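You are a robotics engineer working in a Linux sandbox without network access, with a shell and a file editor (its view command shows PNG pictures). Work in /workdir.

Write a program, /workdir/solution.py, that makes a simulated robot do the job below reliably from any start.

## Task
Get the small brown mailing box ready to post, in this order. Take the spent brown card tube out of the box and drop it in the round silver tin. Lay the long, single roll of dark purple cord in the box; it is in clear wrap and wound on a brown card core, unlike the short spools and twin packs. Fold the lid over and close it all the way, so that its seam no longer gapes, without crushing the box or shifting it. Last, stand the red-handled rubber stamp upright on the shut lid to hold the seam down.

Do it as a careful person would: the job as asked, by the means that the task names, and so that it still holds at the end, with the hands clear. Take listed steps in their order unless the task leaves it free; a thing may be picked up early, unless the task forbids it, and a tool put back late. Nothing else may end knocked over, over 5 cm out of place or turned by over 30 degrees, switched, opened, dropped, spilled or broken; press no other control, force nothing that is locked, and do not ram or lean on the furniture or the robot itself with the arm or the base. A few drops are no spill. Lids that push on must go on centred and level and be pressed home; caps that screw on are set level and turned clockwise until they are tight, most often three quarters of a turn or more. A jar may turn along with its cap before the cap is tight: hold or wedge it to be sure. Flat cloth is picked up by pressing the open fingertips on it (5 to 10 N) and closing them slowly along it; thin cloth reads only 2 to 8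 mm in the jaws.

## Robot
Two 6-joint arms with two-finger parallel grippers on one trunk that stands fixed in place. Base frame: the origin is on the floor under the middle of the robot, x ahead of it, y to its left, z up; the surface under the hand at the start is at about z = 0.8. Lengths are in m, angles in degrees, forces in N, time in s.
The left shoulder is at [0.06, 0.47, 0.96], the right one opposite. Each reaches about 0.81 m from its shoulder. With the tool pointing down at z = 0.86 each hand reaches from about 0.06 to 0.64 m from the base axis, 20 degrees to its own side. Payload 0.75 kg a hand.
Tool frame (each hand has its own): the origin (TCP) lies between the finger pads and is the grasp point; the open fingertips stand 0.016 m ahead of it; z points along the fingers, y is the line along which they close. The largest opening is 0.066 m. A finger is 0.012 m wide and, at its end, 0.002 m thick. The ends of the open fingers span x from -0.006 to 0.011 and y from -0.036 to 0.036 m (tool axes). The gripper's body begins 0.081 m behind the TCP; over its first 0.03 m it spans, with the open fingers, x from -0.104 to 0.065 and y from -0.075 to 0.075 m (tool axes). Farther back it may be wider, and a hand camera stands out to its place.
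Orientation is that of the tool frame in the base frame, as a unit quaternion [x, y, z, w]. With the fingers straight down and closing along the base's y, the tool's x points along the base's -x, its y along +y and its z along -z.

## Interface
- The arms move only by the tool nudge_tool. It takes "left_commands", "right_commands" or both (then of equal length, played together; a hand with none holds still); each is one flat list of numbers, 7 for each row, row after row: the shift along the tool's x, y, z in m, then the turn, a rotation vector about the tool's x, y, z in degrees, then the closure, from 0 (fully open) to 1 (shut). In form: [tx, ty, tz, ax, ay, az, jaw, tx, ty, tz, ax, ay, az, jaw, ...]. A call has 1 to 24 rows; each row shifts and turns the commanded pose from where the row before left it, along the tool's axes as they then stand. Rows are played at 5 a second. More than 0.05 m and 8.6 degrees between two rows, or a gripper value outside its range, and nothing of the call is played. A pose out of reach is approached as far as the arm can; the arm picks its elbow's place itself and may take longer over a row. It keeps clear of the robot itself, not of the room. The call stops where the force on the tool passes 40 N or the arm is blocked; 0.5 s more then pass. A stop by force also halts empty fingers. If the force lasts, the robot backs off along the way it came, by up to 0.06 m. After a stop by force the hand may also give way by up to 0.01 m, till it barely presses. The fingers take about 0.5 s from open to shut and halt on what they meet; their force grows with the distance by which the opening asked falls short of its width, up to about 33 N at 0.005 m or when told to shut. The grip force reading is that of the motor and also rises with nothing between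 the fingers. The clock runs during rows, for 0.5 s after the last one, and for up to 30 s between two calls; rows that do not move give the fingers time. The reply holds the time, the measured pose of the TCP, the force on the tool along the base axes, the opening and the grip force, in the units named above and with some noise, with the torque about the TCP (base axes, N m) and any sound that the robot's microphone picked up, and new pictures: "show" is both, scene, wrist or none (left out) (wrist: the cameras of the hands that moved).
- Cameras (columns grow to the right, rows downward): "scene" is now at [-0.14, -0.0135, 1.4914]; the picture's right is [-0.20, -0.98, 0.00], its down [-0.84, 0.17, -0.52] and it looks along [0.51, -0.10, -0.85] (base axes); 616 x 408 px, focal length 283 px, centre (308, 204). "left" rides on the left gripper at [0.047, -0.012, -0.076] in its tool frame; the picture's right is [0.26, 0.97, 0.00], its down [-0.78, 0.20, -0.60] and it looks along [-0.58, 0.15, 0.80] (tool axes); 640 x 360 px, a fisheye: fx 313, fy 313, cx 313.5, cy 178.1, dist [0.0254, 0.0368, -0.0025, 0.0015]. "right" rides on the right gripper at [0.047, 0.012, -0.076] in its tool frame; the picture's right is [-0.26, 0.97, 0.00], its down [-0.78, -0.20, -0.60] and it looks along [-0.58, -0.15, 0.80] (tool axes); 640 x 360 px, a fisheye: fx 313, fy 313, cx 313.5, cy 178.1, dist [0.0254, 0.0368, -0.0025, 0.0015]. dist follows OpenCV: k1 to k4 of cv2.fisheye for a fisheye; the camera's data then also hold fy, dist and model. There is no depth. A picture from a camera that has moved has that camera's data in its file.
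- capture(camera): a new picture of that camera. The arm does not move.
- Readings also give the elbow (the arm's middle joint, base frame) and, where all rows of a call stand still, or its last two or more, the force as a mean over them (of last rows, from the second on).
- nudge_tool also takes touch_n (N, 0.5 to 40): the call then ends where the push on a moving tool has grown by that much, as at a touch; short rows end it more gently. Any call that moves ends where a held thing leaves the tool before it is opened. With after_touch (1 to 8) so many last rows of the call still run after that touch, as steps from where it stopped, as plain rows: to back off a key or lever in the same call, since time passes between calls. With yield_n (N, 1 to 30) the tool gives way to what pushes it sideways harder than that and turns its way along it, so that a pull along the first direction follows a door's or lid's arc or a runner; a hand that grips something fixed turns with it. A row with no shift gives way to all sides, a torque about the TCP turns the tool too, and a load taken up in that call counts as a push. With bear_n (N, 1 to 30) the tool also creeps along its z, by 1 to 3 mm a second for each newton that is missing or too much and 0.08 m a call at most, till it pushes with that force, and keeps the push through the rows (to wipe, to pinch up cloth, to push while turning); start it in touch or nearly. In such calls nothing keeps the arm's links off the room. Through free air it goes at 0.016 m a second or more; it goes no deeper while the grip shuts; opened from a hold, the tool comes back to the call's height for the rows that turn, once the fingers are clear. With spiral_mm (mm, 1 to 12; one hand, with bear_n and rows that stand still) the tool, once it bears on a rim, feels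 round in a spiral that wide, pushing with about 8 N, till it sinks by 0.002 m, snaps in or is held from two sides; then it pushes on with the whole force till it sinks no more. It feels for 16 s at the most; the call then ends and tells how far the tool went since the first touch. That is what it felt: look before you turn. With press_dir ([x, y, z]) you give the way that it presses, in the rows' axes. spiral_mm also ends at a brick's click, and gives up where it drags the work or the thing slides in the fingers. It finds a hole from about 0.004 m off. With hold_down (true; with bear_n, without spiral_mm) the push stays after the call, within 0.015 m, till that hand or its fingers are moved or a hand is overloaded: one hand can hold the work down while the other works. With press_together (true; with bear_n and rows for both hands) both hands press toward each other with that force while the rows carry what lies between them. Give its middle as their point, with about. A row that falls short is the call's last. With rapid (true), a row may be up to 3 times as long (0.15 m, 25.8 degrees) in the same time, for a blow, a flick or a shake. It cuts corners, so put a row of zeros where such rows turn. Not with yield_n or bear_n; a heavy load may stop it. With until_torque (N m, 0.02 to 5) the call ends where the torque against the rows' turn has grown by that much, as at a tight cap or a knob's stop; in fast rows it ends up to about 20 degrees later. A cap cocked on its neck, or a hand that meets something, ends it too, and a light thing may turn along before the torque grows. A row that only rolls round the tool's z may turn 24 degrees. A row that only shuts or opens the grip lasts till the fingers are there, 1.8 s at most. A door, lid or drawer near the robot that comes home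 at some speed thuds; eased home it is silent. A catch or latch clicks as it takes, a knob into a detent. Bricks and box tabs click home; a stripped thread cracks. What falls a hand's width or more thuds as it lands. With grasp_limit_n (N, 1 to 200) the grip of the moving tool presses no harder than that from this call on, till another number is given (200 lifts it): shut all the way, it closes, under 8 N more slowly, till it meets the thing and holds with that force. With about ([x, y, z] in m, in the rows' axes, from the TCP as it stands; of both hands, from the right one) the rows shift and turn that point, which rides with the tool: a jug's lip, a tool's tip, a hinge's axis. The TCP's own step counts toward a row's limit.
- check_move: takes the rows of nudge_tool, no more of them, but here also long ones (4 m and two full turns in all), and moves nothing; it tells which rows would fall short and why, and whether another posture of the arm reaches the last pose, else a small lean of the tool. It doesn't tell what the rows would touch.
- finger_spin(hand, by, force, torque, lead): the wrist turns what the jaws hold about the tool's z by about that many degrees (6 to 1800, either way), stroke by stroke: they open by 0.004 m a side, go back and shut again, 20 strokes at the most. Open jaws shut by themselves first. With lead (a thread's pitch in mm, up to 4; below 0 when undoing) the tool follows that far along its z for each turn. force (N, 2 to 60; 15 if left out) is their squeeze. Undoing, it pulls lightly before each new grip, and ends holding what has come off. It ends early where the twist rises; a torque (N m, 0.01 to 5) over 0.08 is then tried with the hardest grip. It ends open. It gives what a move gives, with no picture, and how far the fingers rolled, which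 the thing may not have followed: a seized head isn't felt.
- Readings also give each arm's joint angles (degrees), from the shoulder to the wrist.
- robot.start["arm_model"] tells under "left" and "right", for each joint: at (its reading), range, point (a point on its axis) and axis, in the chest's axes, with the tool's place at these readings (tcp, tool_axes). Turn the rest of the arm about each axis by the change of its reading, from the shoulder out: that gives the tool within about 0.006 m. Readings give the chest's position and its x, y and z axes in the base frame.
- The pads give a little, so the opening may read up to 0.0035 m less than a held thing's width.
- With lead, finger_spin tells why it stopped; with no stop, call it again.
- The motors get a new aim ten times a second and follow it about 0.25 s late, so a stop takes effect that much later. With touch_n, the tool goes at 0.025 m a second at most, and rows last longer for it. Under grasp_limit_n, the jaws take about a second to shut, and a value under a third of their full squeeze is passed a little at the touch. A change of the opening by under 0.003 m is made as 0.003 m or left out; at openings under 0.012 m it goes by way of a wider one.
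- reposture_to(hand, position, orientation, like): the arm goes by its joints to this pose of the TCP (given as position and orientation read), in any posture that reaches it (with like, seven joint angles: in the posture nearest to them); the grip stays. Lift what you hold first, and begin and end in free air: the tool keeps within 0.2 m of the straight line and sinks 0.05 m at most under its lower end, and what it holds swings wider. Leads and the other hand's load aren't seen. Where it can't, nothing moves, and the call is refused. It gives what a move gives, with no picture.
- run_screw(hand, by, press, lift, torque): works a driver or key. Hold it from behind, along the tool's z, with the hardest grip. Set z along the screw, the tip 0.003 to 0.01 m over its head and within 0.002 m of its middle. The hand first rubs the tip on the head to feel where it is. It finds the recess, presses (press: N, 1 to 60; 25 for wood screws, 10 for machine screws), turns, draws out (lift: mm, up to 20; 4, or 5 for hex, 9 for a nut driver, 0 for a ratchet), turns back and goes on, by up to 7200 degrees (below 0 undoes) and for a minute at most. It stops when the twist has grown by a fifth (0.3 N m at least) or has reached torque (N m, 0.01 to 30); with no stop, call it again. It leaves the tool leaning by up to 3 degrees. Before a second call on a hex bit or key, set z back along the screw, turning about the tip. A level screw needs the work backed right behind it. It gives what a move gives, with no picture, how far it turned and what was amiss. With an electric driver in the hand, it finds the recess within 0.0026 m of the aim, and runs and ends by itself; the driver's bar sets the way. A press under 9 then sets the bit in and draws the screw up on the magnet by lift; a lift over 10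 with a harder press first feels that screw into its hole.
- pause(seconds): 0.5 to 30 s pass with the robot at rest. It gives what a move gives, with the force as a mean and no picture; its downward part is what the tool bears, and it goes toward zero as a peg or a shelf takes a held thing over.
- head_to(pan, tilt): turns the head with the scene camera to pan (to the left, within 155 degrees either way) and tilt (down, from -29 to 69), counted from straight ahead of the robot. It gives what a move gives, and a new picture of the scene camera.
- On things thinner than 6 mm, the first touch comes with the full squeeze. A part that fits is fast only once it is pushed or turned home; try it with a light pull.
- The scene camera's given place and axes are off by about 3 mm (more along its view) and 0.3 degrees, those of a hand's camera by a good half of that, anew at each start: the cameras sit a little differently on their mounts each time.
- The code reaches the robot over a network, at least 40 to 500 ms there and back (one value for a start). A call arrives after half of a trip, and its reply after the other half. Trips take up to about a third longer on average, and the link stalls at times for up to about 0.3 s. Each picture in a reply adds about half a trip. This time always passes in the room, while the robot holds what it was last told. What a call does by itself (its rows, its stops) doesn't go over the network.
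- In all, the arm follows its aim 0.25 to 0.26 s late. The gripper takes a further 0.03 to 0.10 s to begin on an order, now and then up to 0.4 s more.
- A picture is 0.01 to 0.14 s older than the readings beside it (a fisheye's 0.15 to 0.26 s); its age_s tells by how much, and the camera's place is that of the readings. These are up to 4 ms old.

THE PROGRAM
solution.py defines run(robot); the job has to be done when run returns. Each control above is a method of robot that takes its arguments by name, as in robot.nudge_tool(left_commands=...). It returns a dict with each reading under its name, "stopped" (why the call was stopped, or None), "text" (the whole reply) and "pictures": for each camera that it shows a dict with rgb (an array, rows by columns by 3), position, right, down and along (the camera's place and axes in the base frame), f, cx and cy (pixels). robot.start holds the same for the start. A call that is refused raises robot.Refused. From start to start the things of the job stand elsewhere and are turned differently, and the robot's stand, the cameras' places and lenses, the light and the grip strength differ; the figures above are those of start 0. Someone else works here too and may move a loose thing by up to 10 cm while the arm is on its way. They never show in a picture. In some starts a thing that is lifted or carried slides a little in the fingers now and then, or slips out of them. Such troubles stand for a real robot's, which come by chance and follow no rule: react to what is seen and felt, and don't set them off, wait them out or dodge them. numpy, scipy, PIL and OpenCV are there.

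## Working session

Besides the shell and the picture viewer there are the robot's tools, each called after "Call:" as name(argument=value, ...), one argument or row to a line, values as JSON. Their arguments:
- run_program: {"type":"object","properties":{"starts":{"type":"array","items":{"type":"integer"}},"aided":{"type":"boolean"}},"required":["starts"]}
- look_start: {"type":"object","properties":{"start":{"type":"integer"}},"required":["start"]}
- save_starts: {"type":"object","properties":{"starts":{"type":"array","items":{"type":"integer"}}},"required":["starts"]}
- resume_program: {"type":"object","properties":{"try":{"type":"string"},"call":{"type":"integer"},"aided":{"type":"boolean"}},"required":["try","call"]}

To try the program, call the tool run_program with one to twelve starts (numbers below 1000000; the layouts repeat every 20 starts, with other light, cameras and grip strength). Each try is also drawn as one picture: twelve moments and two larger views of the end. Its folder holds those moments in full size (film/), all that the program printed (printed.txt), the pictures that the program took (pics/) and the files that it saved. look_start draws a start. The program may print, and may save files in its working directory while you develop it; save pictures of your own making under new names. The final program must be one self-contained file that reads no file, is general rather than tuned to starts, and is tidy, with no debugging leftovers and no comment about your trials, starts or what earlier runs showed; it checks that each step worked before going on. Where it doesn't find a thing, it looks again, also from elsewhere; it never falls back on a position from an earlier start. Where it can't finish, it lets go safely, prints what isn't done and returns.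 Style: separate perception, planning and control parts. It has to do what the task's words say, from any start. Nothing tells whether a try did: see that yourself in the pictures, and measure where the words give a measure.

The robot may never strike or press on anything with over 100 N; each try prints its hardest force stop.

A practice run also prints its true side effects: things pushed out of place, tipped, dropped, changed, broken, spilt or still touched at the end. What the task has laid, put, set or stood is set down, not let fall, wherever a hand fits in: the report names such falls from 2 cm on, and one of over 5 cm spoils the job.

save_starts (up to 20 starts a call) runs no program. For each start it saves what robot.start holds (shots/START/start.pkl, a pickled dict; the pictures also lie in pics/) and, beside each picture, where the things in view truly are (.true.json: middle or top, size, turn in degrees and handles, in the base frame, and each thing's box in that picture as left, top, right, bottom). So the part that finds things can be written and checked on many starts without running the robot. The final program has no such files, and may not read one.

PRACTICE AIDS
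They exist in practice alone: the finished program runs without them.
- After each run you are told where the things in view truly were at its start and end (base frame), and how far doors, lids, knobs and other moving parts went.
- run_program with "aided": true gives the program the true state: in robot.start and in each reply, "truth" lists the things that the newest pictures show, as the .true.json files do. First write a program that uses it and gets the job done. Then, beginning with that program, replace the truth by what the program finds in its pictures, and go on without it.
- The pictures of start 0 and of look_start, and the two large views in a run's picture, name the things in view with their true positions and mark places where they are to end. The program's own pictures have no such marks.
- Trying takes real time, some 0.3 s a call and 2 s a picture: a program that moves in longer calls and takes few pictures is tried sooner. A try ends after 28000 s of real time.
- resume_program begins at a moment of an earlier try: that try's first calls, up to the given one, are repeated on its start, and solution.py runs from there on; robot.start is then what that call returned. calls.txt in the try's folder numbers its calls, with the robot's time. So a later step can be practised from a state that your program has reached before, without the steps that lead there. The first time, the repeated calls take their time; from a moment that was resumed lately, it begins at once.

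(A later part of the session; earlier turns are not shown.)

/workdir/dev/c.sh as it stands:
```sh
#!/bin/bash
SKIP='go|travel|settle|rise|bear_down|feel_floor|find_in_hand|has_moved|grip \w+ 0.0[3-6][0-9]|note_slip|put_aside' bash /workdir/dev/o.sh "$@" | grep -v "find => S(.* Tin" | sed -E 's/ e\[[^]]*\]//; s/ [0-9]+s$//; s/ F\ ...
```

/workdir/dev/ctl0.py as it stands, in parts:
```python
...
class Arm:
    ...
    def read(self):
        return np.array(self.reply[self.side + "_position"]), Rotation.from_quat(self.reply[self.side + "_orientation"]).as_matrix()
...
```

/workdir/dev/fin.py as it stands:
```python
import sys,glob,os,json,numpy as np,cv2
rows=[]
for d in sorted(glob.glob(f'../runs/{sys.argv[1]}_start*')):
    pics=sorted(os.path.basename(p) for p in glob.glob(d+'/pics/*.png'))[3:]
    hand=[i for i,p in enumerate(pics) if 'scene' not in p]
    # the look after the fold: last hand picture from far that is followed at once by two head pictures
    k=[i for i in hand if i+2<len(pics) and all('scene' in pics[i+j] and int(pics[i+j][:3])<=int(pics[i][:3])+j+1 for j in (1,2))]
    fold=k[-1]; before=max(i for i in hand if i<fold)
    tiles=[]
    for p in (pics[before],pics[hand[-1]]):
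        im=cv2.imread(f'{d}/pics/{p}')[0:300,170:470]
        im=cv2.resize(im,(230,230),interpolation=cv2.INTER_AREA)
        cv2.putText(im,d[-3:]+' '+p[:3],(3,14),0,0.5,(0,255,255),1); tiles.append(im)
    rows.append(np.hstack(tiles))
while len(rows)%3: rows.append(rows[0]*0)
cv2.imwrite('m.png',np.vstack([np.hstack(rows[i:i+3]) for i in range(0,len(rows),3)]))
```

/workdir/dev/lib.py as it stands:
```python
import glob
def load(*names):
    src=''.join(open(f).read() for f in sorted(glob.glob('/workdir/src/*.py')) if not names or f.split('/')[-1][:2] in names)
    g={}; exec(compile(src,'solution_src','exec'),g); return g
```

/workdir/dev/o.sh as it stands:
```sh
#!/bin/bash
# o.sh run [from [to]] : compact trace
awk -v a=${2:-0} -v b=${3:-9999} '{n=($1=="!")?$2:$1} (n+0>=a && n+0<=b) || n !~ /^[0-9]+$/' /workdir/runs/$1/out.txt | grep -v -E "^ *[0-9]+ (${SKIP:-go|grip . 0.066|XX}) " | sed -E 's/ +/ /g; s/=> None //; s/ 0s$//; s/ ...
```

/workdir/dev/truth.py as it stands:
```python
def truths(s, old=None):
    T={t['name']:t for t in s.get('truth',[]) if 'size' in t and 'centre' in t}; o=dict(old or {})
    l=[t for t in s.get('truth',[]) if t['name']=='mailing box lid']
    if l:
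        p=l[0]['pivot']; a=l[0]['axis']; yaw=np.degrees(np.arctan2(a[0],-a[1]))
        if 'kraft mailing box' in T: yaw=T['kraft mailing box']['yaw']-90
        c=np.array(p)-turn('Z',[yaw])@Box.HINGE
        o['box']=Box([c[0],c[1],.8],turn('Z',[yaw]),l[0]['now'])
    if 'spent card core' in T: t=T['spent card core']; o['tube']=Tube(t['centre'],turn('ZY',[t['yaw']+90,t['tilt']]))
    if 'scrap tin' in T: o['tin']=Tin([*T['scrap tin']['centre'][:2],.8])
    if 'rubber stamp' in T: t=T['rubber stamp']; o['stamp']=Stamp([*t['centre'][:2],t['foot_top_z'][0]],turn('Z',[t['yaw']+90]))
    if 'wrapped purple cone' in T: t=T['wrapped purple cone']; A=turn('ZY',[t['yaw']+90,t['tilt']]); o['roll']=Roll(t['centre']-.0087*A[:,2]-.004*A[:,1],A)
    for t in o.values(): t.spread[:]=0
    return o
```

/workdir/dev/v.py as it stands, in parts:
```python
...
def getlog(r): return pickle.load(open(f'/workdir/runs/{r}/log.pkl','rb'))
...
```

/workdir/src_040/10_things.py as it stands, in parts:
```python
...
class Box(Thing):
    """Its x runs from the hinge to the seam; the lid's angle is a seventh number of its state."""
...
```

Call:
run_program(
  starts=[200,201,202,203,204,205,206,207,208,209,210,211],
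)

```text
start 200: the program ran to its end; ended at 240 s after 91 calls; force stops 0; side effects: none; picture: runs/044_start200/film.png
truly, at the start (base frame, m): spent card core middle [0.39, 0.0, 0.825], turned -90.0 degrees; scrap tin top [0.449, -0.274, 0.804], turned -103.0 degrees; wrapped purple cone middle [0.444, 0.176, 0.815], turned -90.0 degrees; mailing box top [0.39, 0.0, 0.804], turned 90.0 degrees; mailing box lid middle [0.318, 0.0, 0.901], turned to 110.0 degrees (shut 0.0, open 115.0); rubber stamp middle [0.276, -0.201, 0.839], turned -111.0 degrees; mailing box top top [0.314, 0.0, 0.905], turned 90.0 degrees; kraft mailing box middle [0.39, 0.0, 0.821], turned 90.0 degrees; scrap tin middle [0.449, -0.274, 0.825], turned -103.0 degrees; whale-fall blue cord spool middle [0.603, 0.089, 0.922], turned -90.0 degrees; jade blue cord spool middle [0.603, 0.059, 0.922], turned -90.0 degrees; prussian blue cord spool middle [0.603, 0.118, 0.922], turned -90.0 degrees; bench scale tare button middle [0.544, -0.255, 0.819], slid to -0.0 (shut 0.0, open 0.002); iceland blue cord spool middle [0.603, 0.148, 0.922], turned -90.0 degrees; moonlight blue cord spool middle [0.632, 0.088, 0.956], turned -90.0 degrees; kraft sample tray middle [0.62, 0.08, 0.944], turned -90.0 degrees
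truly, at the end (base frame, m): spent card core middle [0.444, -0.277, 0.825], turned -179.0 degrees; scrap tin top [0.449, -0.274, 0.804], turned -103.0 degrees; wrapped purple cone middle [0.39, 0.003, 0.818], turned -178.0 degrees; mailing box top [0.391, 0.001, 0.804], turned 90.0 degrees; mailing box lid middle [0.4, 0.001, 0.842], turned to -0.0 degrees (shut 0.0, open 115.0); rubber stamp middle [0.41, 0.003, 0.883], turned -95.0 degrees; mailing box top top [0.406, 0.001, 0.844], turned 90.0 degrees; sponge middle [0.32, -0.6, 0.816]; scrap tin middle [0.449, -0.274, 0.825], turned -103.0 degrees; spray bottle trigger middle [0.388, -0.807, 1.025], turned to -0.0 degrees (shut 0.0, open 20.0); empty bobbin middle [0.525, 0.59, 0.822], turned 70.0 degrees; wrapped ivory spool middle [0.554, 0.444, 0.814], turned 46.0 degrees; wrapped coral spool middle [0.538, 0.336, 0.814], turned 72.0 degrees; wrapped lilac spool middle [0.527, 0.292, 0.814], turned 174.0 degrees; red cord sample sachet middle [0.55, -0.565, 0.801], turned -86.0 degrees; blue cord cone middle [0.605, 0.5, 0.862], turned -90.0 degrees
truly, parts that move: mailing box lid turns from 0 (shut) to 115 (open) degrees: 110 at the start, -0 to 110.1 on the way, -0 at the end; bench scale tare button slides from 0 (shut) to 2 (open) mm: -0 at the start, -0 to -0 on the way, -0 at the end; spray bottle trigger turns from 0 (shut) to 20 (open) degrees: -0 at the start, -0 to -0 on the way, -0 at the end; printer power switch turns from -12 (shut) to 12 (open) degrees: -12 at the start, -12 to -12 on the way, -12 at the end
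The box is ready to post.

start 201: the program ran to its end; ended at 257 s after 95 calls; force stops 0; side effects: none; picture: runs/044_start201/film.png
truly, at the start (base frame, m): spent card core middle [0.39, 0.0, 0.825], turned -90.0 degrees; scrap tin top [0.327, -0.153, 0.804], turned 58.0 degrees; wrapped purple cone middle [0.444, 0.176, 0.815], turned -90.0 degrees; mailing box top [0.39, 0.0, 0.804], turned 90.0 degrees; mailing box lid middle [0.318, 0.0, 0.901], turned to 110.0 degrees (shut 0.0, open 115.0); rubber stamp middle [0.267, -0.297, 0.839], turned 113.0 degrees; mailing box top top [0.314, 0.0, 0.905], turned 90.0 degrees; scrap tin middle [0.327, -0.153, 0.825], turned 58.0 degrees; kraft mailing box middle [0.39, 0.0, 0.821], turned 90.0 degrees; bench scale tare button middle [0.544, -0.255, 0.819], slid to -0.0 (shut 0.0, open 0.002); navy twin pack middle [0.562, -0.06, 0.814], turned -93.0 degrees; whale-fall blue cord spool middle [0.603, 0.089, 0.922], turned -90.0 degrees; prussian blue cord spool middle [0.603, 0.118, 0.922], turned -90.0 degrees; jade blue cord spool middle [0.603, 0.059, 0.922], turned -90.0 degrees; iceland blue cord spool middle [0.603, 0.148, 0.922], turned -90.0 degrees; moonlight blue cord spool middle [0.632, 0.088, 0.956], turned -90.0 degrees
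truly, at the end (base frame, m): spent card core middle [0.321, -0.154, 0.825], turned -169.0 degrees; scrap tin top [0.327, -0.153, 0.804], turned 58.0 degrees; wrapped purple cone middle [0.39, -0.004, 0.818], turned -177.0 degrees; mailing box top [0.395, 0.001, 0.804], turned 90.0 degrees; mailing box lid middle [0.404, 0.001, 0.842], turned to -0.0 degrees (shut 0.0, open 115.0); rubber stamp middle [0.414, 0.002, 0.883], turned 125.0 degrees; mailing box top top [0.41, 0.001, 0.844], turned 90.0 degrees; sponge middle [0.32, -0.6, 0.816]; scrap tin middle [0.327, -0.153, 0.825], turned 58.0 degrees; empty bobbin middle [0.535, 0.545, 0.822], turned 110.0 degrees; empty bobbin middle [0.525, 0.59, 0.822], turned 70.0 degrees; wrapped ivory spool middle [0.554, 0.444, 0.814], turned 46.0 degrees; wrapped coral spool middle [0.538, 0.336, 0.814], turned 72.0 degrees; wrapped lilac spool middle [0.527, 0.292, 0.814], turned 174.0 degrees; red cord sample sachet middle [0.55, -0.565, 0.801], turned -86.0 degrees; blue cord cone middle [0.605, 0.5, 0.862], turned -90.0 degrees
truly, parts that move: mailing box lid turns from 0 (shut) to 115 (open) degrees: 110 at the start, -0 to 112.6 on the way, -0 at the end; bench scale tare button slides from 0 (shut) to 2 (open) mm: -0 at the start, -0 to -0 on the way, -0 at the end; spray bottle trigger turns from 0 (shut) to 20 (open) degrees: -0 at the start, -0 to -0 on the way, -0 at the end
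! 68 None ['heard: thud']
The box is ready to post.

start 202: the program ran to its end; ended at 377 s after 152 calls; force stops 0; side effects: none; picture: runs/044_start202/film.png
truly, at the start (base frame, m): spent card core middle [0.39, 0.0, 0.825], turned -90.0 degrees; scrap tin top [0.303, -0.207, 0.804], turned -32.0 degrees; wrapped purple cone middle [0.444, 0.176, 0.815], turned -90.0 degrees; mailing box top [0.39, 0.0, 0.804], turned 90.0 degrees; mailing box lid middle [0.318, 0.0, 0.901], turned to 110.0 degrees (shut 0.0, open 115.0); rubber stamp middle [0.41, -0.277, 0.839], turned -136.0 degrees; mailing box top top [0.314, 0.0, 0.905], turned 90.0 degrees; kraft mailing box middle [0.39, 0.0, 0.821], turned 90.0 degrees; scrap tin middle [0.303, -0.207, 0.825], turned -32.0 degrees; whale-fall blue cord spool middle [0.603, 0.089, 0.922], turned -90.0 degrees; prussian blue cord spool middle [0.603, 0.118, 0.922], turned -90.0 degrees; jade blue cord spool middle [0.603, 0.059, 0.922], turned -90.0 degrees; iceland blue cord spool middle [0.603, 0.148, 0.922], turned -90.0 degrees; kraft sample tray middle [0.62, 0.08, 0.944], turned -90.0 degrees; moonlight blue cord spool middle [0.632, 0.088, 0.956], turned -90.0 degrees; wave blue cord spool middle [0.632, 0.118, 0.956], turned -90.0 degrees
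truly, at the end (base frame, m): spent card core middle [0.299, -0.21, 0.825], turned -61.0 degrees; scrap tin top [0.303, -0.207, 0.804], turned -32.0 degrees; mailing box top [0.388, -0.004, 0.804], turned 91.0 degrees; mailing box lid middle [0.397, -0.004, 0.842], turned to -0.0 degrees (shut 0.0, open 115.0); rubber stamp middle [0.405, -0.001, 0.883], turned -105.0 degrees; mailing box top top [0.403, -0.004, 0.844], turned 91.0 degrees; sponge middle [0.32, -0.6, 0.816]; scrap tin middle [0.303, -0.207, 0.825], turned -32.0 degrees; spray bottle trigger middle [0.388, -0.807, 1.025], turned to -0.0 degrees (shut 0.0, open 20.0); empty bobbin middle [0.535, 0.545, 0.822], turned 110.0 degrees; empty bobbin middle [0.525, 0.59, 0.822], turned 70.0 degrees; wrapped ivory spool middle [0.554, 0.443, 0.814], turned 46.0 degrees; wrapped coral spool middle [0.538, 0.336, 0.814], turned 72.0 degrees; wrapped lilac spool middle [0.527, 0.291, 0.814], turned 174.0 degrees; red cord sample sachet middle [0.55, -0.565, 0.801], turned -86.0 degrees; blue cord cone middle [0.605, 0.5, 0.862], turned -90.0 degrees
truly, parts that move: mailing box lid turns from 0 (shut) to 115 (open) degrees: 110 at the start, -0 to 114.9 on the way, -0 at the end; bench scale tare button slides from 0 (shut) to 2 (open) mm: -0 at the start, -0 to -0 on the way, -0 at the end; spray bottle trigger turns from 0 (shut) to 20 (open) degrees: -0 at the start, -0 to -0 on the way, -0 at the end
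! 51 stopped in row 4 (left hand): the held thing left the tool; the commanded pose is now the measured one []
The box is ready to post.

start 203: the program ran to its end; ended at 250 s after 96 calls; force stops 0; side effects: none; picture: runs/044_start203/film.png
truly, at the start (base frame, m): spent card core middle [0.39, 0.0, 0.825], turned -90.0 degrees; scrap tin top [0.453, -0.295, 0.804], turned -90.0 degrees; wrapped purple cone middle [0.444, 0.176, 0.815], turned -90.0 degrees; mailing box top [0.39, 0.0, 0.804], turned 90.0 degrees; mailing box lid middle [0.318, 0.0, 0.901], turned to 110.0 degrees (shut 0.0, open 115.0); rubber stamp middle [0.333, -0.304, 0.839], turned 86.0 degrees; mailing box top top [0.314, 0.0, 0.905], turned 90.0 degrees; kraft mailing box middle [0.39, 0.0, 0.821], turned 90.0 degrees; scrap tin middle [0.453, -0.295, 0.825], turned -90.0 degrees; whale-fall blue cord spool middle [0.603, 0.089, 0.922], turned -90.0 degrees; prussian blue cord spool middle [0.603, 0.118, 0.922], turned -90.0 degrees; jade blue cord spool middle [0.603, 0.059, 0.922], turned -90.0 degrees; iceland blue cord spool middle [0.603, 0.148, 0.922], turned -90.0 degrees; moonlight blue cord spool middle [0.632, 0.088, 0.956], turned -90.0 degrees; kraft sample tray middle [0.62, 0.08, 0.944], turned -90.0 degrees; wave blue cord spool middle [0.632, 0.118, 0.956], turned -90.0 degrees
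truly, at the end (base frame, m): spent card core middle [0.448, -0.298, 0.825], turned 164.0 degrees; scrap tin top [0.453, -0.295, 0.804], turned -91.0 degrees; mailing box lid middle [0.4, 0.0, 0.842], turned to -0.0 degrees (shut 0.0, open 115.0); rubber stamp middle [0.411, 0.005, 0.883], turned 118.0 degrees; mailing box top top [0.406, 0.0, 0.844], turned 90.0 degrees; sponge middle [0.32, -0.6, 0.816]; scrap tin middle [0.453, -0.295, 0.825], turned -91.0 degrees; spray bottle trigger middle [0.388, -0.807, 1.025], turned to -0.0 degrees (shut 0.0, open 20.0); empty bobbin middle [0.535, 0.545, 0.822], turned 110.0 degrees; empty bobbin middle [0.525, 0.59, 0.822], turned 70.0 degrees; wrapped ivory spool middle [0.554, 0.444, 0.814], turned 46.0 degrees; wrapped coral spool middle [0.538, 0.336, 0.814], turned 72.0 degrees; wrapped lilac spool middle [0.527, 0.292, 0.814], turned 174.0 degrees; red cord sample sachet middle [0.55, -0.565, 0.801], turned -86.0 degrees; blue cord cone middle [0.605, 0.5, 0.862], turned -90.0 degrees; blossom twin pack middle [0.585, 0.389, 0.814], turned -52.0 degrees
truly, parts that move: mailing box lid turns from 0 (shut) to 115 (open) degrees: 110 at the start, -0 to 110.3 on the way, -0 at the end; bench scale tare button slides from 0 (shut) to 2 (open) mm: -0 at the start, -0 to -0 on the way, -0 at the end; spray bottle trigger turns from 0 (shut) to 20 (open) degrees: -0 at the start, -0 to -0 on the way, -0 at the end; printer power switch turns from -12 (shut) to 12 (open) degrees: -12 at the start, -12 to -12 on the way, -12 at the end
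The box is ready to post.

start 204: the program ran to its end; ended at 245 s after 93 calls; force stops 0; side effects: none; picture: runs/044_start204/film.png
truly, at the start (base frame, m): spent card core middle [0.39, 0.0, 0.825], turned -90.0 degrees; scrap tin top [0.445, -0.243, 0.804], turned 166.0 degrees; wrapped purple cone middle [0.444, 0.176, 0.815], turned -90.0 degrees; mailing box top [0.39, 0.0, 0.804], turned 90.0 degrees; mailing box lid middle [0.318, 0.0, 0.901], turned to 110.0 degrees (shut 0.0, open 115.0); rubber stamp middle [0.368, -0.342, 0.839], turned -89.0 degrees; mailing box top top [0.314, 0.0, 0.905], turned 90.0 degrees; kraft mailing box middle [0.39, 0.0, 0.821], turned 90.0 degrees; scrap tin middle [0.445, -0.243, 0.825], turned 166.0 degrees; bench scale tare button middle [0.544, -0.255, 0.819], slid to -0.0 (shut 0.0, open 0.002); navy twin pack middle [0.562, -0.06, 0.814], turned -93.0 degrees; whale-fall blue cord spool middle [0.603, 0.089, 0.922], turned -90.0 degrees; prussian blue cord spool middle [0.603, 0.118, 0.922], turned -90.0 degrees; jade blue cord spool middle [0.603, 0.059, 0.922], turned -90.0 degrees; iceland blue cord spool middle [0.603, 0.148, 0.922], turned -90.0 degrees; kraft sample tray middle [0.62, 0.08, 0.944], turned -90.0 degrees
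truly, at the end (base frame, m): spent card core middle [0.439, -0.245, 0.825], turned 180.0 degrees; scrap tin top [0.445, -0.243, 0.804], turned 166.0 degrees; wrapped purple cone middle [0.388, -0.006, 0.818], turned -178.0 degrees; mailing box top [0.395, 0.0, 0.804], turned 90.0 degrees; mailing box lid middle [0.404, 0.0, 0.842], turned to -0.0 degrees (shut 0.0, open 115.0); rubber stamp middle [0.413, 0.003, 0.883], turned -43.0 degrees; mailing box top top [0.41, 0.0, 0.844], turned 90.0 degrees; sponge middle [0.32, -0.6, 0.816]; scrap tin middle [0.445, -0.243, 0.825], turned 166.0 degrees; empty bobbin middle [0.535, 0.545, 0.822], turned 110.0 degrees; empty bobbin middle [0.525, 0.59, 0.822], turned 70.0 degrees; wrapped ivory spool middle [0.554, 0.443, 0.814], turned 46.0 degrees; wrapped coral spool middle [0.538, 0.336, 0.814], turned 72.0 degrees; wrapped lilac spool middle [0.527, 0.291, 0.814], turned 174.0 degrees; red cord sample sachet middle [0.55, -0.565, 0.801], turned -86.0 degrees; blue cord cone middle [0.605, 0.5, 0.862], turned -90.0 degrees
truly, parts that move: mailing box lid turns from 0 (shut) to 115 (open) degrees: 110 at the start, -0 to 113.5 on the way, -0 at the end; bench scale tare button slides from 0 (shut) to 2 (open) mm: -0 at the start, -0 to -0 on the way, -0 at the end; spray bottle trigger turns from 0 (shut) to 20 (open) degrees: -0 at the start, -0 to -0 on the way, -0 at the end
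The box is ready to post.

start 205: the program ran to its end; ended at 240 s after 89 calls; force stops 0; side effects: none; picture: runs/044_start205/film.png
truly, at the start (base frame, m): spent card core middle [0.39, 0.1, 0.825], turned -90.0 degrees; scrap tin top [0.412, -0.088, 0.804], turned -139.0 degrees; wrapped purple cone middle [0.444, 0.276, 0.815], turned -90.0 degrees; mailing box top [0.39, 0.1, 0.804], turned 90.0 degrees; mailing box lid middle [0.318, 0.1, 0.901], turned to 110.0 degrees (shut 0.0, open 115.0); rubber stamp middle [0.3, -0.183, 0.839], turned 72.0 degrees; mailing box top top [0.314, 0.1, 0.905], turned 90.0 degrees; kraft mailing box middle [0.39, 0.1, 0.821], turned 90.0 degrees; scrap tin middle [0.412, -0.088, 0.825], turned -139.0 degrees; whale-fall blue cord spool middle [0.603, 0.189, 0.922], turned -90.0 degrees; jade blue cord spool middle [0.603, 0.159, 0.922], turned -90.0 degrees; prussian blue cord spool middle [0.603, 0.218, 0.922], turned -90.0 degrees; iceland blue cord spool middle [0.603, 0.248, 0.922], turned -90.0 degrees; moonlight blue cord spool middle [0.632, 0.188, 0.956], turned -90.0 degrees; kraft sample tray middle [0.62, 0.18, 0.944], turned -90.0 degrees; wave blue cord spool middle [0.632, 0.218, 0.956], turned -90.0 degrees
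truly, at the end (base frame, m): spent card core middle [0.416, -0.089, 0.825], turned -42.0 degrees; scrap tin top [0.412, -0.088, 0.804], turned -139.0 degrees; mailing box top [0.391, 0.099, 0.804], turned 90.0 degrees; mailing box lid middle [0.4, 0.099, 0.842], turned to -0.0 degrees (shut 0.0, open 115.0); rubber stamp middle [0.419, 0.097, 0.883], turned 71.0 degrees; mailing box top top [0.406, 0.099, 0.844], turned 90.0 degrees; sponge middle [0.32, -0.5, 0.816]; spray bottle trigger middle [0.388, -0.707, 1.025], turned to -0.0 degrees (shut 0.0, open 20.0); spray bottle middle [0.42, -0.725, 0.935], turned -30.0 degrees; wrapped lilac spool middle [0.527, 0.392, 0.814], turned 174.0 degrees; wrapped coral spool middle [0.538, 0.436, 0.814], turned 72.0 degrees; red cord sample sachet middle [0.55, -0.465, 0.801], turned -86.0 degrees; green cord sample sachet middle [0.54, -0.545, 0.801], turned -96.0 degrees; wrapped ivory spool middle [0.554, 0.544, 0.814], turned 46.0 degrees; blossom twin pack middle [0.585, 0.489, 0.814], turned -52.0 degrees; yellow cord sample sachet middle [0.55, -0.625, 0.801], turned -81.0 degrees
truly, parts that move: mailing box lid turns from 0 (shut) to 115 (open) degrees: 110 at the start, -0 to 110.3 on the way, -0 at the end; bench scale tare button slides from 0 (shut) to 2 (open) mm: -0 at the start, -0 to -0 on the way, -0 at the end; spray bottle trigger turns from 0 (shut) to 20 (open) degrees: -0 at the start, -0 to -0 on the way, -0 at the end
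The box is ready to post.

start 206: the program ran to its end; ended at 254 s after 101 calls; force stops 0; side effects: none; picture: runs/044_start206/film.png
truly, at the start (base frame, m): spent card core middle [0.39, 0.0, 0.825], turned -90.0 degrees; scrap tin top [0.44, -0.137, 0.804], turned 20.0 degrees; wrapped purple cone middle [0.444, 0.176, 0.815], turned -90.0 degrees; mailing box top [0.39, 0.0, 0.804], turned 90.0 degrees; mailing box lid middle [0.318, 0.0, 0.901], turned to 110.0 degrees (shut 0.0, open 115.0); rubber stamp middle [0.296, -0.259, 0.839], turned -105.0 degrees; mailing box top top [0.314, 0.0, 0.905], turned 90.0 degrees; scrap tin middle [0.44, -0.137, 0.825], turned 20.0 degrees; kraft mailing box middle [0.39, 0.0, 0.821], turned 90.0 degrees; iceland blue cord spool middle [0.603, 0.148, 0.922], turned -90.0 degrees; prussian blue cord spool middle [0.603, 0.118, 0.922], turned -90.0 degrees; whale-fall blue cord spool middle [0.603, 0.089, 0.922], turned -90.0 degrees; jade blue cord spool middle [0.603, 0.059, 0.922], turned -90.0 degrees; sea blue cord spool middle [0.632, 0.147, 0.956], turned -90.0 degrees; wave blue cord spool middle [0.632, 0.118, 0.956], turned -90.0 degrees; moonlight blue cord spool middle [0.632, 0.088, 0.956], turned -90.0 degrees
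truly, at the end (base frame, m): spent card core middle [0.439, -0.137, 0.825], turned -137.0 degrees; scrap tin top [0.44, -0.137, 0.804], turned 20.0 degrees; wrapped purple cone middle [0.388, -0.007, 0.818], turned -179.0 degrees; mailing box top [0.394, 0.001, 0.804], turned 90.0 degrees; mailing box lid middle [0.403, 0.001, 0.842], turned to -0.0 degrees (shut 0.0, open 115.0); rubber stamp middle [0.413, 0.004, 0.883], turned -91.0 degrees; mailing box top top [0.409, 0.001, 0.844], turned 90.0 degrees; sponge middle [0.32, -0.6, 0.816]; empty bobbin middle [0.535, 0.545, 0.822], turned 110.0 degrees; empty bobbin middle [0.525, 0.59, 0.822], turned 70.0 degrees; wrapped ivory spool middle [0.554, 0.443, 0.814], turned 46.0 degrees; wrapped coral spool middle [0.538, 0.336, 0.814], turned 72.0 degrees; wrapped lilac spool middle [0.527, 0.291, 0.814], turned 174.0 degrees; red cord sample sachet middle [0.55, -0.565, 0.801], turned -86.0 degrees; blue cord cone middle [0.605, 0.5, 0.862], turned -90.0 degrees; blossom twin pack middle [0.585, 0.389, 0.814], turned -52.0 degrees
truly, parts that move: mailing box lid turns from 0 (shut) to 115 (open) degrees: 110 at the start, -0 to 112.6 on the way, -0 at the end; bench scale tare button slides from 0 (shut) to 2 (open) mm: -0 at the start, -0 to -0 on the way, -0 at the end; spray bottle trigger turns from 0 (shut) to 20 (open) degrees: -0 at the start, -0 to -0 on the way, -0 at the end
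! 76 None ['heard: thud']
The box is ready to post.

start 207: the program ran to its end; ended at 297 s after 105 calls; force stops 0; side effects: none; picture: runs/044_start207/film.png
truly, at the start (base frame, m): spent card core middle [0.39, 0.0, 0.825], turned -90.0 degrees; scrap tin top [0.407, -0.234, 0.804], turned 25.0 degrees; wrapped purple cone middle [0.444, 0.176, 0.815], turned -90.0 degrees; mailing box top [0.39, 0.0, 0.804], turned 90.0 degrees; mailing box lid middle [0.318, 0.0, 0.901], turned to 110.0 degrees (shut 0.0, open 115.0); rubber stamp middle [0.313, -0.305, 0.839], turned 134.0 degrees; mailing box top top [0.314, 0.0, 0.905], turned 90.0 degrees; scrap tin middle [0.407, -0.234, 0.825], turned 25.0 degrees; kraft mailing box middle [0.39, 0.0, 0.821], turned 90.0 degrees; prussian blue cord spool middle [0.603, 0.118, 0.922], turned -90.0 degrees; whale-fall blue cord spool middle [0.603, 0.089, 0.922], turned -90.0 degrees; iceland blue cord spool middle [0.603, 0.148, 0.922], turned -90.0 degrees; jade blue cord spool middle [0.603, 0.059, 0.922], turned -90.0 degrees; bench scale tare button middle [0.544, -0.255, 0.819], slid to -0.0 (shut 0.0, open 0.002); wave blue cord spool middle [0.632, 0.118, 0.956], turned -90.0 degrees; moonlight blue cord spool middle [0.632, 0.088, 0.956], turned -90.0 degrees
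truly, at the end (base frame, m): spent card core middle [0.405, -0.234, 0.825], turned -90.0 degrees; scrap tin top [0.407, -0.234, 0.804], turned 25.0 degrees; mailing box lid middle [0.4, -0.001, 0.842], turned to -0.0 degrees (shut 0.0, open 115.0); rubber stamp middle [0.41, 0.001, 0.883], turned 164.0 degrees; mailing box top top [0.406, -0.001, 0.844], turned 90.0 degrees; sponge middle [0.32, -0.6, 0.816]; scrap tin middle [0.407, -0.234, 0.825], turned 25.0 degrees; spray bottle trigger middle [0.388, -0.807, 1.025], turned to -0.0 degrees (shut 0.0, open 20.0); wrapped ivory spool middle [0.554, 0.444, 0.814], turned 46.0 degrees; wrapped coral spool middle [0.538, 0.336, 0.814], turned 72.0 degrees; wrapped lilac spool middle [0.527, 0.292, 0.814], turned 174.0 degrees; red cord sample sachet middle [0.55, -0.565, 0.801], turned -86.0 degrees; blue cord cone middle [0.605, 0.5, 0.862], turned -90.0 degrees; blossom twin pack middle [0.585, 0.389, 0.814], turned -52.0 degrees; green cord sample sachet middle [0.54, -0.645, 0.801], turned -96.0 degrees
truly, parts that move: mailing box lid turns from 0 (shut) to 115 (open) degrees: 110 at the start, -0 to 110.1 on the way, -0 at the end; bench scale tare button slides from 0 (shut) to 2 (open) mm: -0 at the start, -0 to -0 on the way, -0 at the end; spray bottle trigger turns from 0 (shut) to 20 (open) degrees: -0 at the start, -0 to -0 on the way, -0 at the end
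The box is ready to post.

start 208: the program ran to its end; ended at 268 s after 91 calls; force stops 0; side effects: none; picture: runs/044_start208/film.png
truly, at the start (base frame, m): spent card core middle [0.39, 0.1, 0.825], turned -90.0 degrees; scrap tin top [0.444, -0.169, 0.804], turned 177.0 degrees; wrapped purple cone middle [0.444, 0.276, 0.815], turned -90.0 degrees; mailing box top [0.39, 0.1, 0.804], turned 90.0 degrees; mailing box lid middle [0.318, 0.1, 0.901], turned to 110.0 degrees (shut 0.0, open 115.0); rubber stamp middle [0.266, -0.222, 0.839], turned 49.0 degrees; mailing box top top [0.314, 0.1, 0.905], turned 90.0 degrees; scrap tin middle [0.444, -0.169, 0.825], turned 177.0 degrees; iceland blue cord spool middle [0.603, 0.248, 0.922], turned -90.0 degrees; prussian blue cord spool middle [0.603, 0.218, 0.922], turned -90.0 degrees; whale-fall blue cord spool middle [0.603, 0.189, 0.922], turned -90.0 degrees; sea blue cord spool middle [0.632, 0.247, 0.956], turned -90.0 degrees; wave blue cord spool middle [0.632, 0.218, 0.956], turned -90.0 degrees; kraft mailing box middle [0.39, 0.1, 0.821], turned 90.0 degrees; moonlight blue cord spool middle [0.632, 0.188, 0.956], turned -90.0 degrees; jade blue cord spool middle [0.603, 0.159, 0.922], turned -90.0 degrees
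truly, at the end (base frame, m): spent card core middle [0.452, -0.168, 0.815], turned -58.0 degrees; mailing box top [0.393, 0.099, 0.804], turned 90.0 degrees; mailing box lid middle [0.402, 0.099, 0.842], turned to -0.0 degrees (shut 0.0, open 115.0); rubber stamp middle [0.42, 0.102, 0.883], turned 168.0 degrees; mailing box top top [0.408, 0.099, 0.844], turned 90.0 degrees; sponge middle [0.32, -0.5, 0.816]; spray bottle trigger middle [0.388, -0.707, 1.025], turned to -0.0 degrees (shut 0.0, open 20.0); spray bottle middle [0.42, -0.725, 0.935], turned -30.0 degrees; wrapped lilac spool middle [0.527, 0.391, 0.814], turned 174.0 degrees; wrapped coral spool middle [0.538, 0.436, 0.814], turned 72.0 degrees; red cord sample sachet middle [0.55, -0.465, 0.801], turned -86.0 degrees; green cord sample sachet middle [0.54, -0.545, 0.801], turned -96.0 degrees; wrapped ivory spool middle [0.554, 0.543, 0.814], turned 46.0 degrees; scrap tin middle [0.444, -0.169, 0.825], turned 177.0 degrees; empty bobbin middle [0.535, 0.645, 0.822], turned 110.0 degrees; blossom twin pack middle [0.585, 0.489, 0.814], turned -52.0 degrees
truly, parts that move: mailing box lid turns from 0 (shut) to 115 (open) degrees: 110 at the start, -0 to 110.9 on the way, -0 at the end; bench scale tare button slides from 0 (shut) to 2 (open) mm: -0 at the start, -0 to -0 on the way, -0 at the end; spray bottle trigger turns from 0 (shut) to 20 (open) degrees: -0 at the start, -0 to -0 on the way, -0 at the end
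The box is ready to post.

start 209: the program ran to its end; ended at 287 s after 103 calls; force stops 0; side effects: none; picture: runs/044_start209/film.png
truly, at the start (base frame, m): spent card core middle [0.39, 0.1, 0.825], turned -90.0 degrees; scrap tin top [0.448, -0.101, 0.804], turned 16.0 degrees; wrapped purple cone middle [0.444, 0.276, 0.815], turned -90.0 degrees; mailing box top [0.39, 0.1, 0.804], turned 90.0 degrees; mailing box lid middle [0.318, 0.1, 0.901], turned to 110.0 degrees (shut 0.0, open 115.0); rubber stamp middle [0.288, -0.133, 0.839], turned 130.0 degrees; mailing box top top [0.314, 0.1, 0.905], turned 90.0 degrees; scrap tin middle [0.448, -0.101, 0.825], turned 16.0 degrees; kraft mailing box middle [0.39, 0.1, 0.821], turned 90.0 degrees; bench scale tare button middle [0.544, -0.155, 0.819], slid to -0.0 (shut 0.0, open 0.002); whale-fall blue cord spool middle [0.603, 0.189, 0.922], turned -90.0 degrees; jade blue cord spool middle [0.603, 0.159, 0.922], turned -90.0 degrees; prussian blue cord spool middle [0.603, 0.218, 0.922], turned -90.0 degrees; iceland blue cord spool middle [0.603, 0.248, 0.922], turned -90.0 degrees; moonlight blue cord spool middle [0.632, 0.188, 0.956], turned -90.0 degrees; wave blue cord spool middle [0.632, 0.218, 0.956], turned -90.0 degrees
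truly, at the end (base frame, m): spent card core middle [0.442, -0.105, 0.825], turned -139.0 degrees; scrap tin top [0.448, -0.101, 0.804], turned 16.0 degrees; mailing box top [0.39, 0.102, 0.804], turned 88.0 degrees; mailing box lid middle [0.399, 0.102, 0.842], turned to -0.0 degrees (shut 0.0, open 115.0); rubber stamp middle [0.405, 0.101, 0.883], turned 160.0 degrees; mailing box top top [0.405, 0.102, 0.844], turned 88.0 degrees; sponge middle [0.32, -0.5, 0.816]; spray bottle trigger middle [0.388, -0.707, 1.025], turned to -0.0 degrees (shut 0.0, open 20.0); spray bottle middle [0.42, -0.725, 0.935], turned -30.0 degrees; wrapped lilac spool middle [0.527, 0.391, 0.814], turned 174.0 degrees; wrapped coral spool middle [0.538, 0.436, 0.814], turned 72.0 degrees; red cord sample sachet middle [0.55, -0.465, 0.801], turned -86.0 degrees; green cord sample sachet middle [0.54, -0.545, 0.801], turned -96.0 degrees; wrapped ivory spool middle [0.554, 0.543, 0.814], turned 46.0 degrees; blossom twin pack middle [0.585, 0.489, 0.814], turned -52.0 degrees; yellow cord sample sachet middle [0.55, -0.625, 0.801], turned -81.0 degrees
truly, parts that move: mailing box lid turns from 0 (shut) to 115 (open) degrees: 110 at the start, -0 to 110.8 on the way, -0 at the end; bench scale tare button slides from 0 (shut) to 2 (open) mm: -0 at the start, -0 to -0 on the way, -0 at the end; spray bottle trigger turns from 0 (shut) to 20 (open) degrees: -0 at the start, -0 to -0 on the way, -0 at the end
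The box is ready to post.

start 210: the program ran to its end; ended at 252 s after 102 calls; force stops 0; side effects: none; picture: runs/044_start210/film.png
truly, at the start (base frame, m): spent card core middle [0.39, 0.1, 0.825], turned -90.0 degrees; scrap tin top [0.442, -0.182, 0.804], turned 84.0 degrees; wrapped purple cone middle [0.444, 0.276, 0.815], turned -90.0 degrees; mailing box top [0.39, 0.1, 0.804], turned 90.0 degrees; mailing box lid middle [0.318, 0.1, 0.901], turned to 110.0 degrees (shut 0.0, open 115.0); rubber stamp middle [0.381, -0.069, 0.839], turned 18.0 degrees; mailing box top top [0.314, 0.1, 0.905], turned 90.0 degrees; kraft mailing box middle [0.39, 0.1, 0.821], turned 90.0 degrees; scrap tin middle [0.442, -0.182, 0.825], turned 84.0 degrees; iceland blue cord spool middle [0.603, 0.248, 0.922], turned -90.0 degrees; prussian blue cord spool middle [0.603, 0.218, 0.922], turned -90.0 degrees; whale-fall blue cord spool middle [0.603, 0.189, 0.922], turned -90.0 degrees; sea blue cord spool middle [0.632, 0.247, 0.956], turned -90.0 degrees; wave blue cord spool middle [0.632, 0.218, 0.956], turned -90.0 degrees; jade blue cord spool middle [0.603, 0.159, 0.922], turned -90.0 degrees; moonlight blue cord spool middle [0.632, 0.188, 0.956], turned -90.0 degrees
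truly, at the end (base frame, m): spent card core middle [0.451, -0.179, 0.815], turned -66.0 degrees; mailing box top [0.392, 0.098, 0.804], turned 90.0 degrees; mailing box lid middle [0.401, 0.098, 0.842], turned to -0.0 degrees (shut 0.0, open 115.0); rubber stamp middle [0.41, 0.095, 0.883], turned 33.0 degrees; mailing box top top [0.407, 0.098, 0.844], turned 90.0 degrees; sponge middle [0.32, -0.5, 0.816]; spray bottle trigger middle [0.388, -0.707, 1.025], turned to -0.0 degrees (shut 0.0, open 20.0); spray bottle middle [0.42, -0.725, 0.935], turned -30.0 degrees; wrapped lilac spool middle [0.527, 0.391, 0.814], turned 174.0 degrees; wrapped coral spool middle [0.538, 0.436, 0.814], turned 72.0 degrees; red cord sample sachet middle [0.55, -0.465, 0.801], turned -86.0 degrees; green cord sample sachet middle [0.54, -0.545, 0.801], turned -96.0 degrees; wrapped ivory spool middle [0.554, 0.543, 0.814], turned 46.0 degrees; scrap tin middle [0.442, -0.182, 0.825], turned 84.0 degrees; blossom twin pack middle [0.585, 0.489, 0.814], turned -52.0 degrees; yellow cord sample sachet middle [0.55, -0.625, 0.801], turned -81.0 degrees
truly, parts that move: mailing box lid turns from 0 (shut) to 115 (open) degrees: 110 at the start, -0 to 110.5 on the way, -0 at the end; bench scale tare button slides from 0 (shut) to 2 (open) mm: -0 at the start, -0 to -0 on the way, -0 at the end; spray bottle trigger turns from 0 (shut) to 20 (open) degrees: -0 at the start, -0 to -0 on the way, -0 at the end; printer power switch turns from -12 (shut) to 12 (open) degrees: -12 at the start, -12 to -12 on the way, -12 at the end
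! 76 None ['heard: thud']
The box is ready to post.

start 211: the program ran to its end; ended at 248 s after 97 calls; force stops 0; side effects: none; picture: runs/044_start211/film.png
truly, at the start (base frame, m): spent card core middle [0.39, 0.0, 0.825], turned -90.0 degrees; scrap tin top [0.374, -0.141, 0.804], turned 151.0 degrees; wrapped purple cone middle [0.444, 0.176, 0.815], turned -90.0 degrees; mailing box top [0.39, 0.0, 0.804], turned 90.0 degrees; mailing box lid middle [0.318, 0.0, 0.901], turned to 110.0 degrees (shut 0.0, open 115.0); rubber stamp middle [0.259, -0.251, 0.839], turned -40.0 degrees; mailing box top top [0.314, 0.0, 0.905], turned 90.0 degrees; kraft mailing box middle [0.39, 0.0, 0.821], turned 90.0 degrees; scrap tin middle [0.374, -0.141, 0.825], turned 151.0 degrees; iceland blue cord spool middle [0.603, 0.148, 0.922], turned -90.0 degrees; prussian blue cord spool middle [0.603, 0.118, 0.922], turned -90.0 degrees; whale-fall blue cord spool middle [0.603, 0.089, 0.922], turned -90.0 degrees; sea blue cord spool middle [0.632, 0.147, 0.956], turned -90.0 degrees; jade blue cord spool middle [0.603, 0.059, 0.922], turned -90.0 degrees; wave blue cord spool middle [0.632, 0.118, 0.956], turned -90.0 degrees; moonlight blue cord spool middle [0.632, 0.088, 0.956], turned -90.0 degrees
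truly, at the end (base frame, m): spent card core middle [0.37, -0.145, 0.825], turned -167.0 degrees; scrap tin top [0.374, -0.141, 0.804], turned 151.0 degrees; wrapped purple cone middle [0.38, -0.001, 0.818], turned 179.0 degrees; mailing box top [0.394, 0.0, 0.804], turned 90.0 degrees; mailing box lid middle [0.403, 0.0, 0.842], turned to -0.0 degrees (shut 0.0, open 115.0); rubber stamp middle [0.414, 0.002, 0.883], turned -24.0 degrees; mailing box top top [0.409, 0.0, 0.844], turned 90.0 degrees; sponge middle [0.32, -0.6, 0.816]; empty bobbin middle [0.525, 0.59, 0.822], turned 70.0 degrees; wrapped ivory spool middle [0.554, 0.444, 0.814], turned 46.0 degrees; wrapped coral spool middle [0.538, 0.336, 0.814], turned 72.0 degrees; scrap tin middle [0.374, -0.141, 0.825], turned 151.0 degrees; wrapped lilac spool middle [0.527, 0.292, 0.814], turned 174.0 degrees; red cord sample sachet middle [0.55, -0.565, 0.801], turned -86.0 degrees; blue cord cone middle [0.605, 0.5, 0.862], turned -90.0 degrees; blossom twin pack middle [0.585, 0.389, 0.814], turned -52.0 degrees
truly, parts that move: mailing box lid turns from 0 (shut) to 115 (open) degrees: 110 at the start, -0 to 110.2 on the way, -0 at the end; bench scale tare button slides from 0 (shut) to 2 (open) mm: -0 at the start, -0 to -0 on the way, -0 at the end; spray bottle trigger turns from 0 (shut) to 20 (open) degrees: -0 at the start, -0 to -0 on the way, -0 at the end
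The box is ready to post.
```

```bash
cd /workdir; bash dev/c.sh 044_start202 38 135 | grep -v "align =>" | cut -c1-130; cd dev; python3 fin.py 044
```

```text
 40 find => S(.88 Box[.3881 -.0001] yaw -.0 lid 111.2)
 42 find => S(.67 Roll?[.4299 .1714 .8149] z[1 0 -0])
 42 read_label Roll?[.4299 .1714 .8149] z[1 0 -0] => Roll^[.4299 .1714 .8149] z[-1 -0 0]
 42 plan_move => T(9.5 L ([.428 .178 .82] <0,18,0>) -> ([.387 .012 .828] <-87,18,-8>) Box)
 49 grip L 0 28.000 at [.4329 .1749 .8186] w.043
 50 pick L 0 => True
! 51 stopped in row 4 (L hand): the held thing L the tool
 54 find => S(.95 Box[.3879 -.0003] yaw .1 lid 111.4)
 58 find => S(.40 Roll?[.4305 .103 .8318] z[-.81 -.45 .38])
 60 find => S(.89 Roll?[.4309 .0944 .8205] z[.98 .21 -.02])
 62 find => S(.50 Roll?[.422 .0818 .8416] z[-.64 -.14 .76])
 62 read_label Roll?[.422 .0818 .8416] z[-.64 -.14 .76] => Roll?[.422 .0818 .8416] z[.64 .14 -.76]
 62 plan_move => T(20.2 L ([.414 .081 .863] <-168,26,8>) -> ([.389 .021 .829] <93,-23,8>) Box)
 65 pick L 0 => False
 66 find => S(.96 Box[.388 -.0003] yaw .2 lid 111.1)
 70 find => S(.61 Roll?[.4361 .0989 .8151] z[.99 .15 -0])
 70 read_label Roll?[.4361 .0989 .8151] z[.99 .15 -0] => Roll?[.4361 .0989 .8151] z[-.99 -.15 0]
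 70 plan_move => T(12.1 L ([.454 .102 .82] <-171,2,0>) -> ([.402 .159 .82] <0,2,0>) None)
 77 grip L 0 28.000 at [.4536 .1013 .8174] w.039
 78 pick L 1 => True
 89 lower L ([.402 .159 .818] <0,2,0>) => True
 91 put L <0,2,0> => True
 92 find => S(.86 Box[.3841 -.0034] yaw .3 lid 111.6)
 96 find => S(.74 Roll?[.411 .1504 .8148] z[1 -.01 -0])
 96 read_label Roll?[.411 .1504 .8148] z[1 -.01 -0] => Roll?[.411 .1504 .8148] z[-1 .01 0]
 96 plan_move => T(9.5 L ([.409 .15 .82] <-1,18,0>) -> ([.387 .001 .828] <-87,18,-8>) Box)
 102 grip L 0 28.000 at [.4138 .1465 .8182] w.045
 103 pick L 0 => True
 114 find => S(.93 Box[.3847 -.0035] yaw .4 lid 111.6)
 116 lower L ([.385 -.003 .828] <-87,18,-8>) => True
 118 put L <-87,18,-8> => True
 121 find => S(1.00 Roll?[.3716 -.003 .819] z[.04 1 -0])
 121 read_label Roll?[.3716 -.003 .819] z[.04 1 -0] => Roll?[.3716 -.003 .819] z[-.04 -1 0]
 122 grip L 0 5 at [.3847 .0588 .9587] w.000
 131 find => S(.70 Box[.3879 .0042] yaw .7 lid -.3)
 132 find => S(.70 Box[.3879 .0041] yaw .7 lid -.2)
 135 find => S(.85 Stamp[.4068 -.2798 .7996] z[0 -.01 1])
 135 plan_move => T(.3 R ([.407 -.28 .863] <30,18,0>) -> ([.405 -.001 .905] <60,18,0>) Box)
The box is ready to post.
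```

View /workdir/dev/m.png

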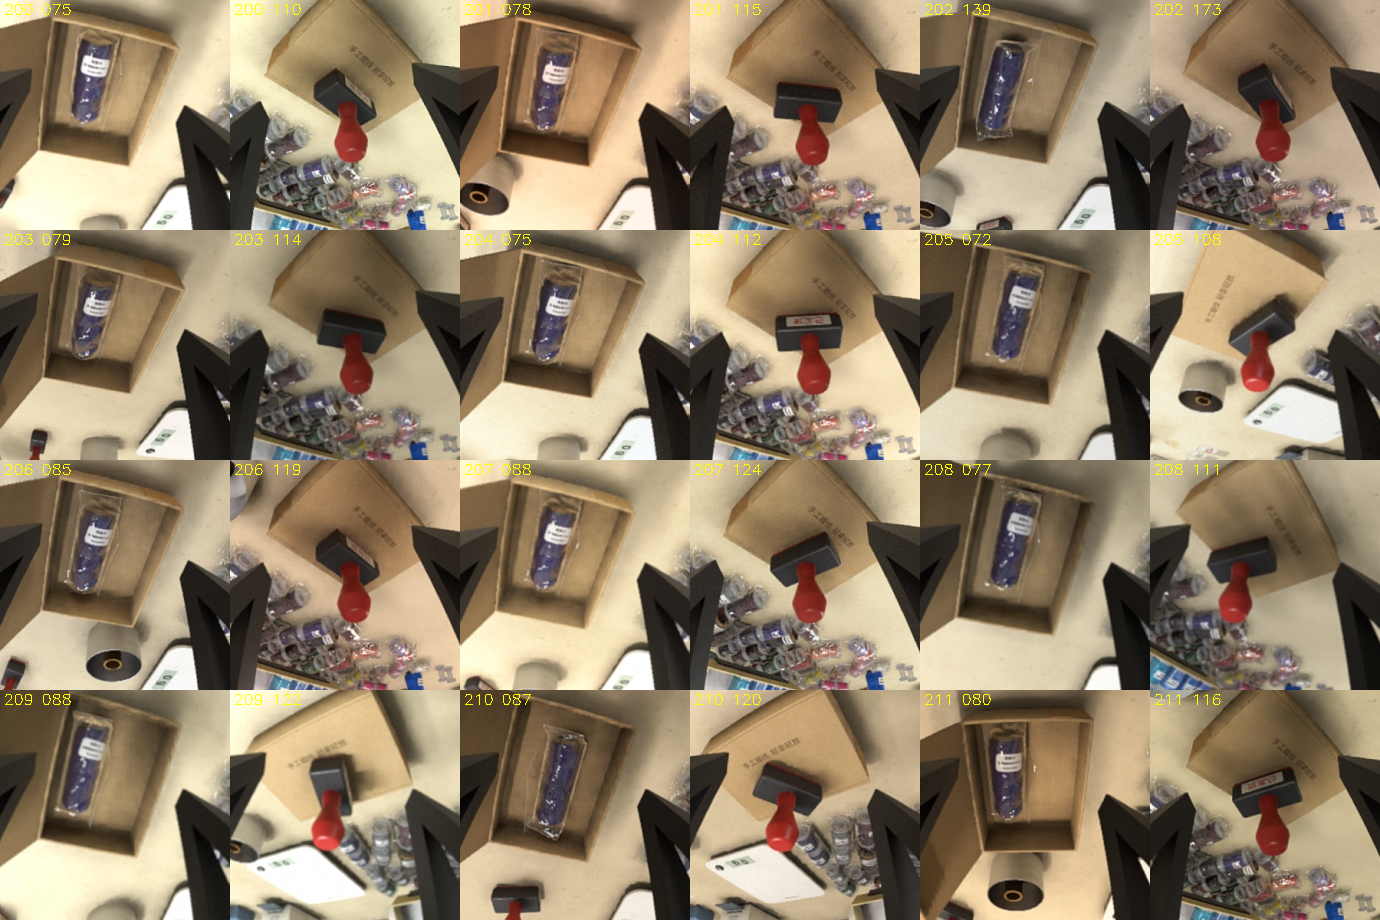

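```bash
cd /workdir/dev; cat > n9.py <<'E'
from v import *
import glob,re
for pre in sys.argv[1:]:
  for d in sorted(glob.glob(f'/workdir/runs/{pre}_start*')):
    r=d.split('/')[-1]; txt=open(d+'/out.txt').read()
    a=[(int(m.group(1)),float(m.group(2))) for m in re.finditer(r'^ *(\d+) align +=> S\(0\.[5-9]\d Box.*lid ([\d.]+)\)',txt,re.M)]
    print(r,[x for x in a if x[1]>50], re.findall(r'lower left (.*) => True',txt)[-1:])
E
python3 n9.py 044; python3 - <<'E'
from v import *
for r in ('041_start198','042_start198','040_start185','040_start167','040_start164'):
    log=getlog(r); last=None; out=[]
    for i,s in enumerate(log):
        for t in s.get('truth',[]):
            if t['name']=='mailing box lid' or 'lid' in t['name']:
                k=str({a:b for a,b in t.items() if a in('centre','middle','turned','at','value','position')})
                if k!=last: out.append('%d:%s'%(i,k)); last=k
                break
    print(r,out[:5])
print([t for t in log[40]['truth'] if 'box' in t['name']])
E
```

```text
044_start200 [(6, 110.6), (8, 110.3), (33, 110.1), (61, 110.6)] ['([0.39  0.012 0.828] <-87,19,-8>)']
044_start201 [(7, 110.3), (9, 110.8), (34, 109.4), (63, 113.6)] ['([0.39  0.013 0.828] <-87,18,-8>)']
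044_start202 [(6, 110.4), (8, 110.6), (16, 110.4), (40, 110.7), (62, 109.0), (70, 109.0), (121, 117.3)] ['([ 0.385 -0.003  0.828] <-87,18,-8>)']
044_start203 [(6, 110.7), (8, 109.2), (33, 110.3), (65, 111.1)] ['([0.375 0.006 0.83 ] <-85,18,-16>)']
044_start204 [(8, 110.6), (32, 110.1), (61, 113.7)] ['([0.391 0.011 0.828] <-87,18,-8>)']
044_start205 [(6, 110.4), (8, 112.2), (58, 112.9)] ['([0.409 0.089 0.907] <-74,41,-1>)']
044_start206 [(6, 110.9), (8, 111.2), (16, 111.4), (42, 110.2), (71, 112.9)] ['([0.387 0.013 0.828] <-87,18,-8>)']
044_start207 [(7, 110.4), (9, 109.8), (17, 109.8), (44, 111.9), (73, 112.7)] ['([0.387 0.003 0.828] <-87,19,-8>)']
044_start208 [(6, 110.2), (8, 109.8), (32, 110.1), (60, 112.9)] ['([0.407 0.095 0.904] <44,51,2>)']
044_start209 [(6, 108.8), (8, 101.8), (16, 101.8), (20, 110.5), (72, 108.9)] ['([0.402 0.107 0.907] <-46,24,2>)']
044_start210 [(6, 111.4), (34, 109.8), (72, 110.4)] ['([0.41  0.099 0.906] <-46,27,2>)']
044_start211 [(7, 110.7), (9, 111.7), (34, 109.8), (66, 109.3)] ['([0.381 0.012 0.83 ] <-85,18,-16>)']
041_start198 ["0:{'centre': [0.318, 0.05, 0.901]}", "63:{'centre': [0.318, 0.049, 0.901]}", "116:{'centre': [0.321, 0.048, 0.901]}", "123:{'centre': [0.401, 0.047, 0.858]}", "124:{'centre': [0.403, 0.046, 0.842]}"]
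042_start198 ["0:{'centre': [0.318, 0.05, 0.901]}", "42:{'centre': [0.297, -0.003, 0.901]}", "43:{'centre': [0.318, 0.05, 0.901]}", "49:{'centre': [0.319, 0.049, 0.901]}", "56:{'centre': [0.399, 0.049, 0.858]}"]
040_start185 ["0:{'centre': [0.318, 0.1, 0.901]}", "50:{'centre': [0.398, 0.1, 0.857]}", "51:{'centre': [0.4, 0.099, 0.842]}", "52:{'centre': [0.401, 0.099, 0.842]}", "72:{'centre': [0.401, 0.098, 0.842]}"]
040_start167 ["0:{'centre': [0.318, 0.0, 0.901]}", "51:{'centre': [0.32, 0.001, 0.901]}", "59:{'centre': [0.399, 0.0, 0.859]}", "60:{'centre': [0.402, 0.001, 0.842]}"]
040_start164 ["0:{'centre': [0.318, 0.0, 0.901]}", "50:{'centre': [0.318, -0.001, 0.901]}", "51:{'centre': [0.317, -0.001, 0.901]}", "58:{'centre': [0.397, 0.0, 0.855]}", "59:{'centre': [0.4, 0.001, 0.842]}"]
[{'name': 'mailing box lid', 'centre': [0.318, 0.0, 0.901], 'handles': [[0.31, 0.0, 0.946]], 'moves': 'turns', 'axis': [0.0, -1.0, 0.0], 'pivot': [0.338, 0.0, 0.843], 'now': 110.1, 'shut_open': [0.0, 115.0]}, {'name': 'mailing box top', 'top': [0.313, 0.0, 0.905], 'size': [0.12, 0.07], 'yaw': 90.0}, {'name': 'kraft mailing box', 'centre': [0.39, 0.0, 0.821], 'size': [0.14, 0.104, 0.042], 'yaw': 90.0, 'tilt': 0, 'foot_top_z': [0.8, 0.842]}]
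```

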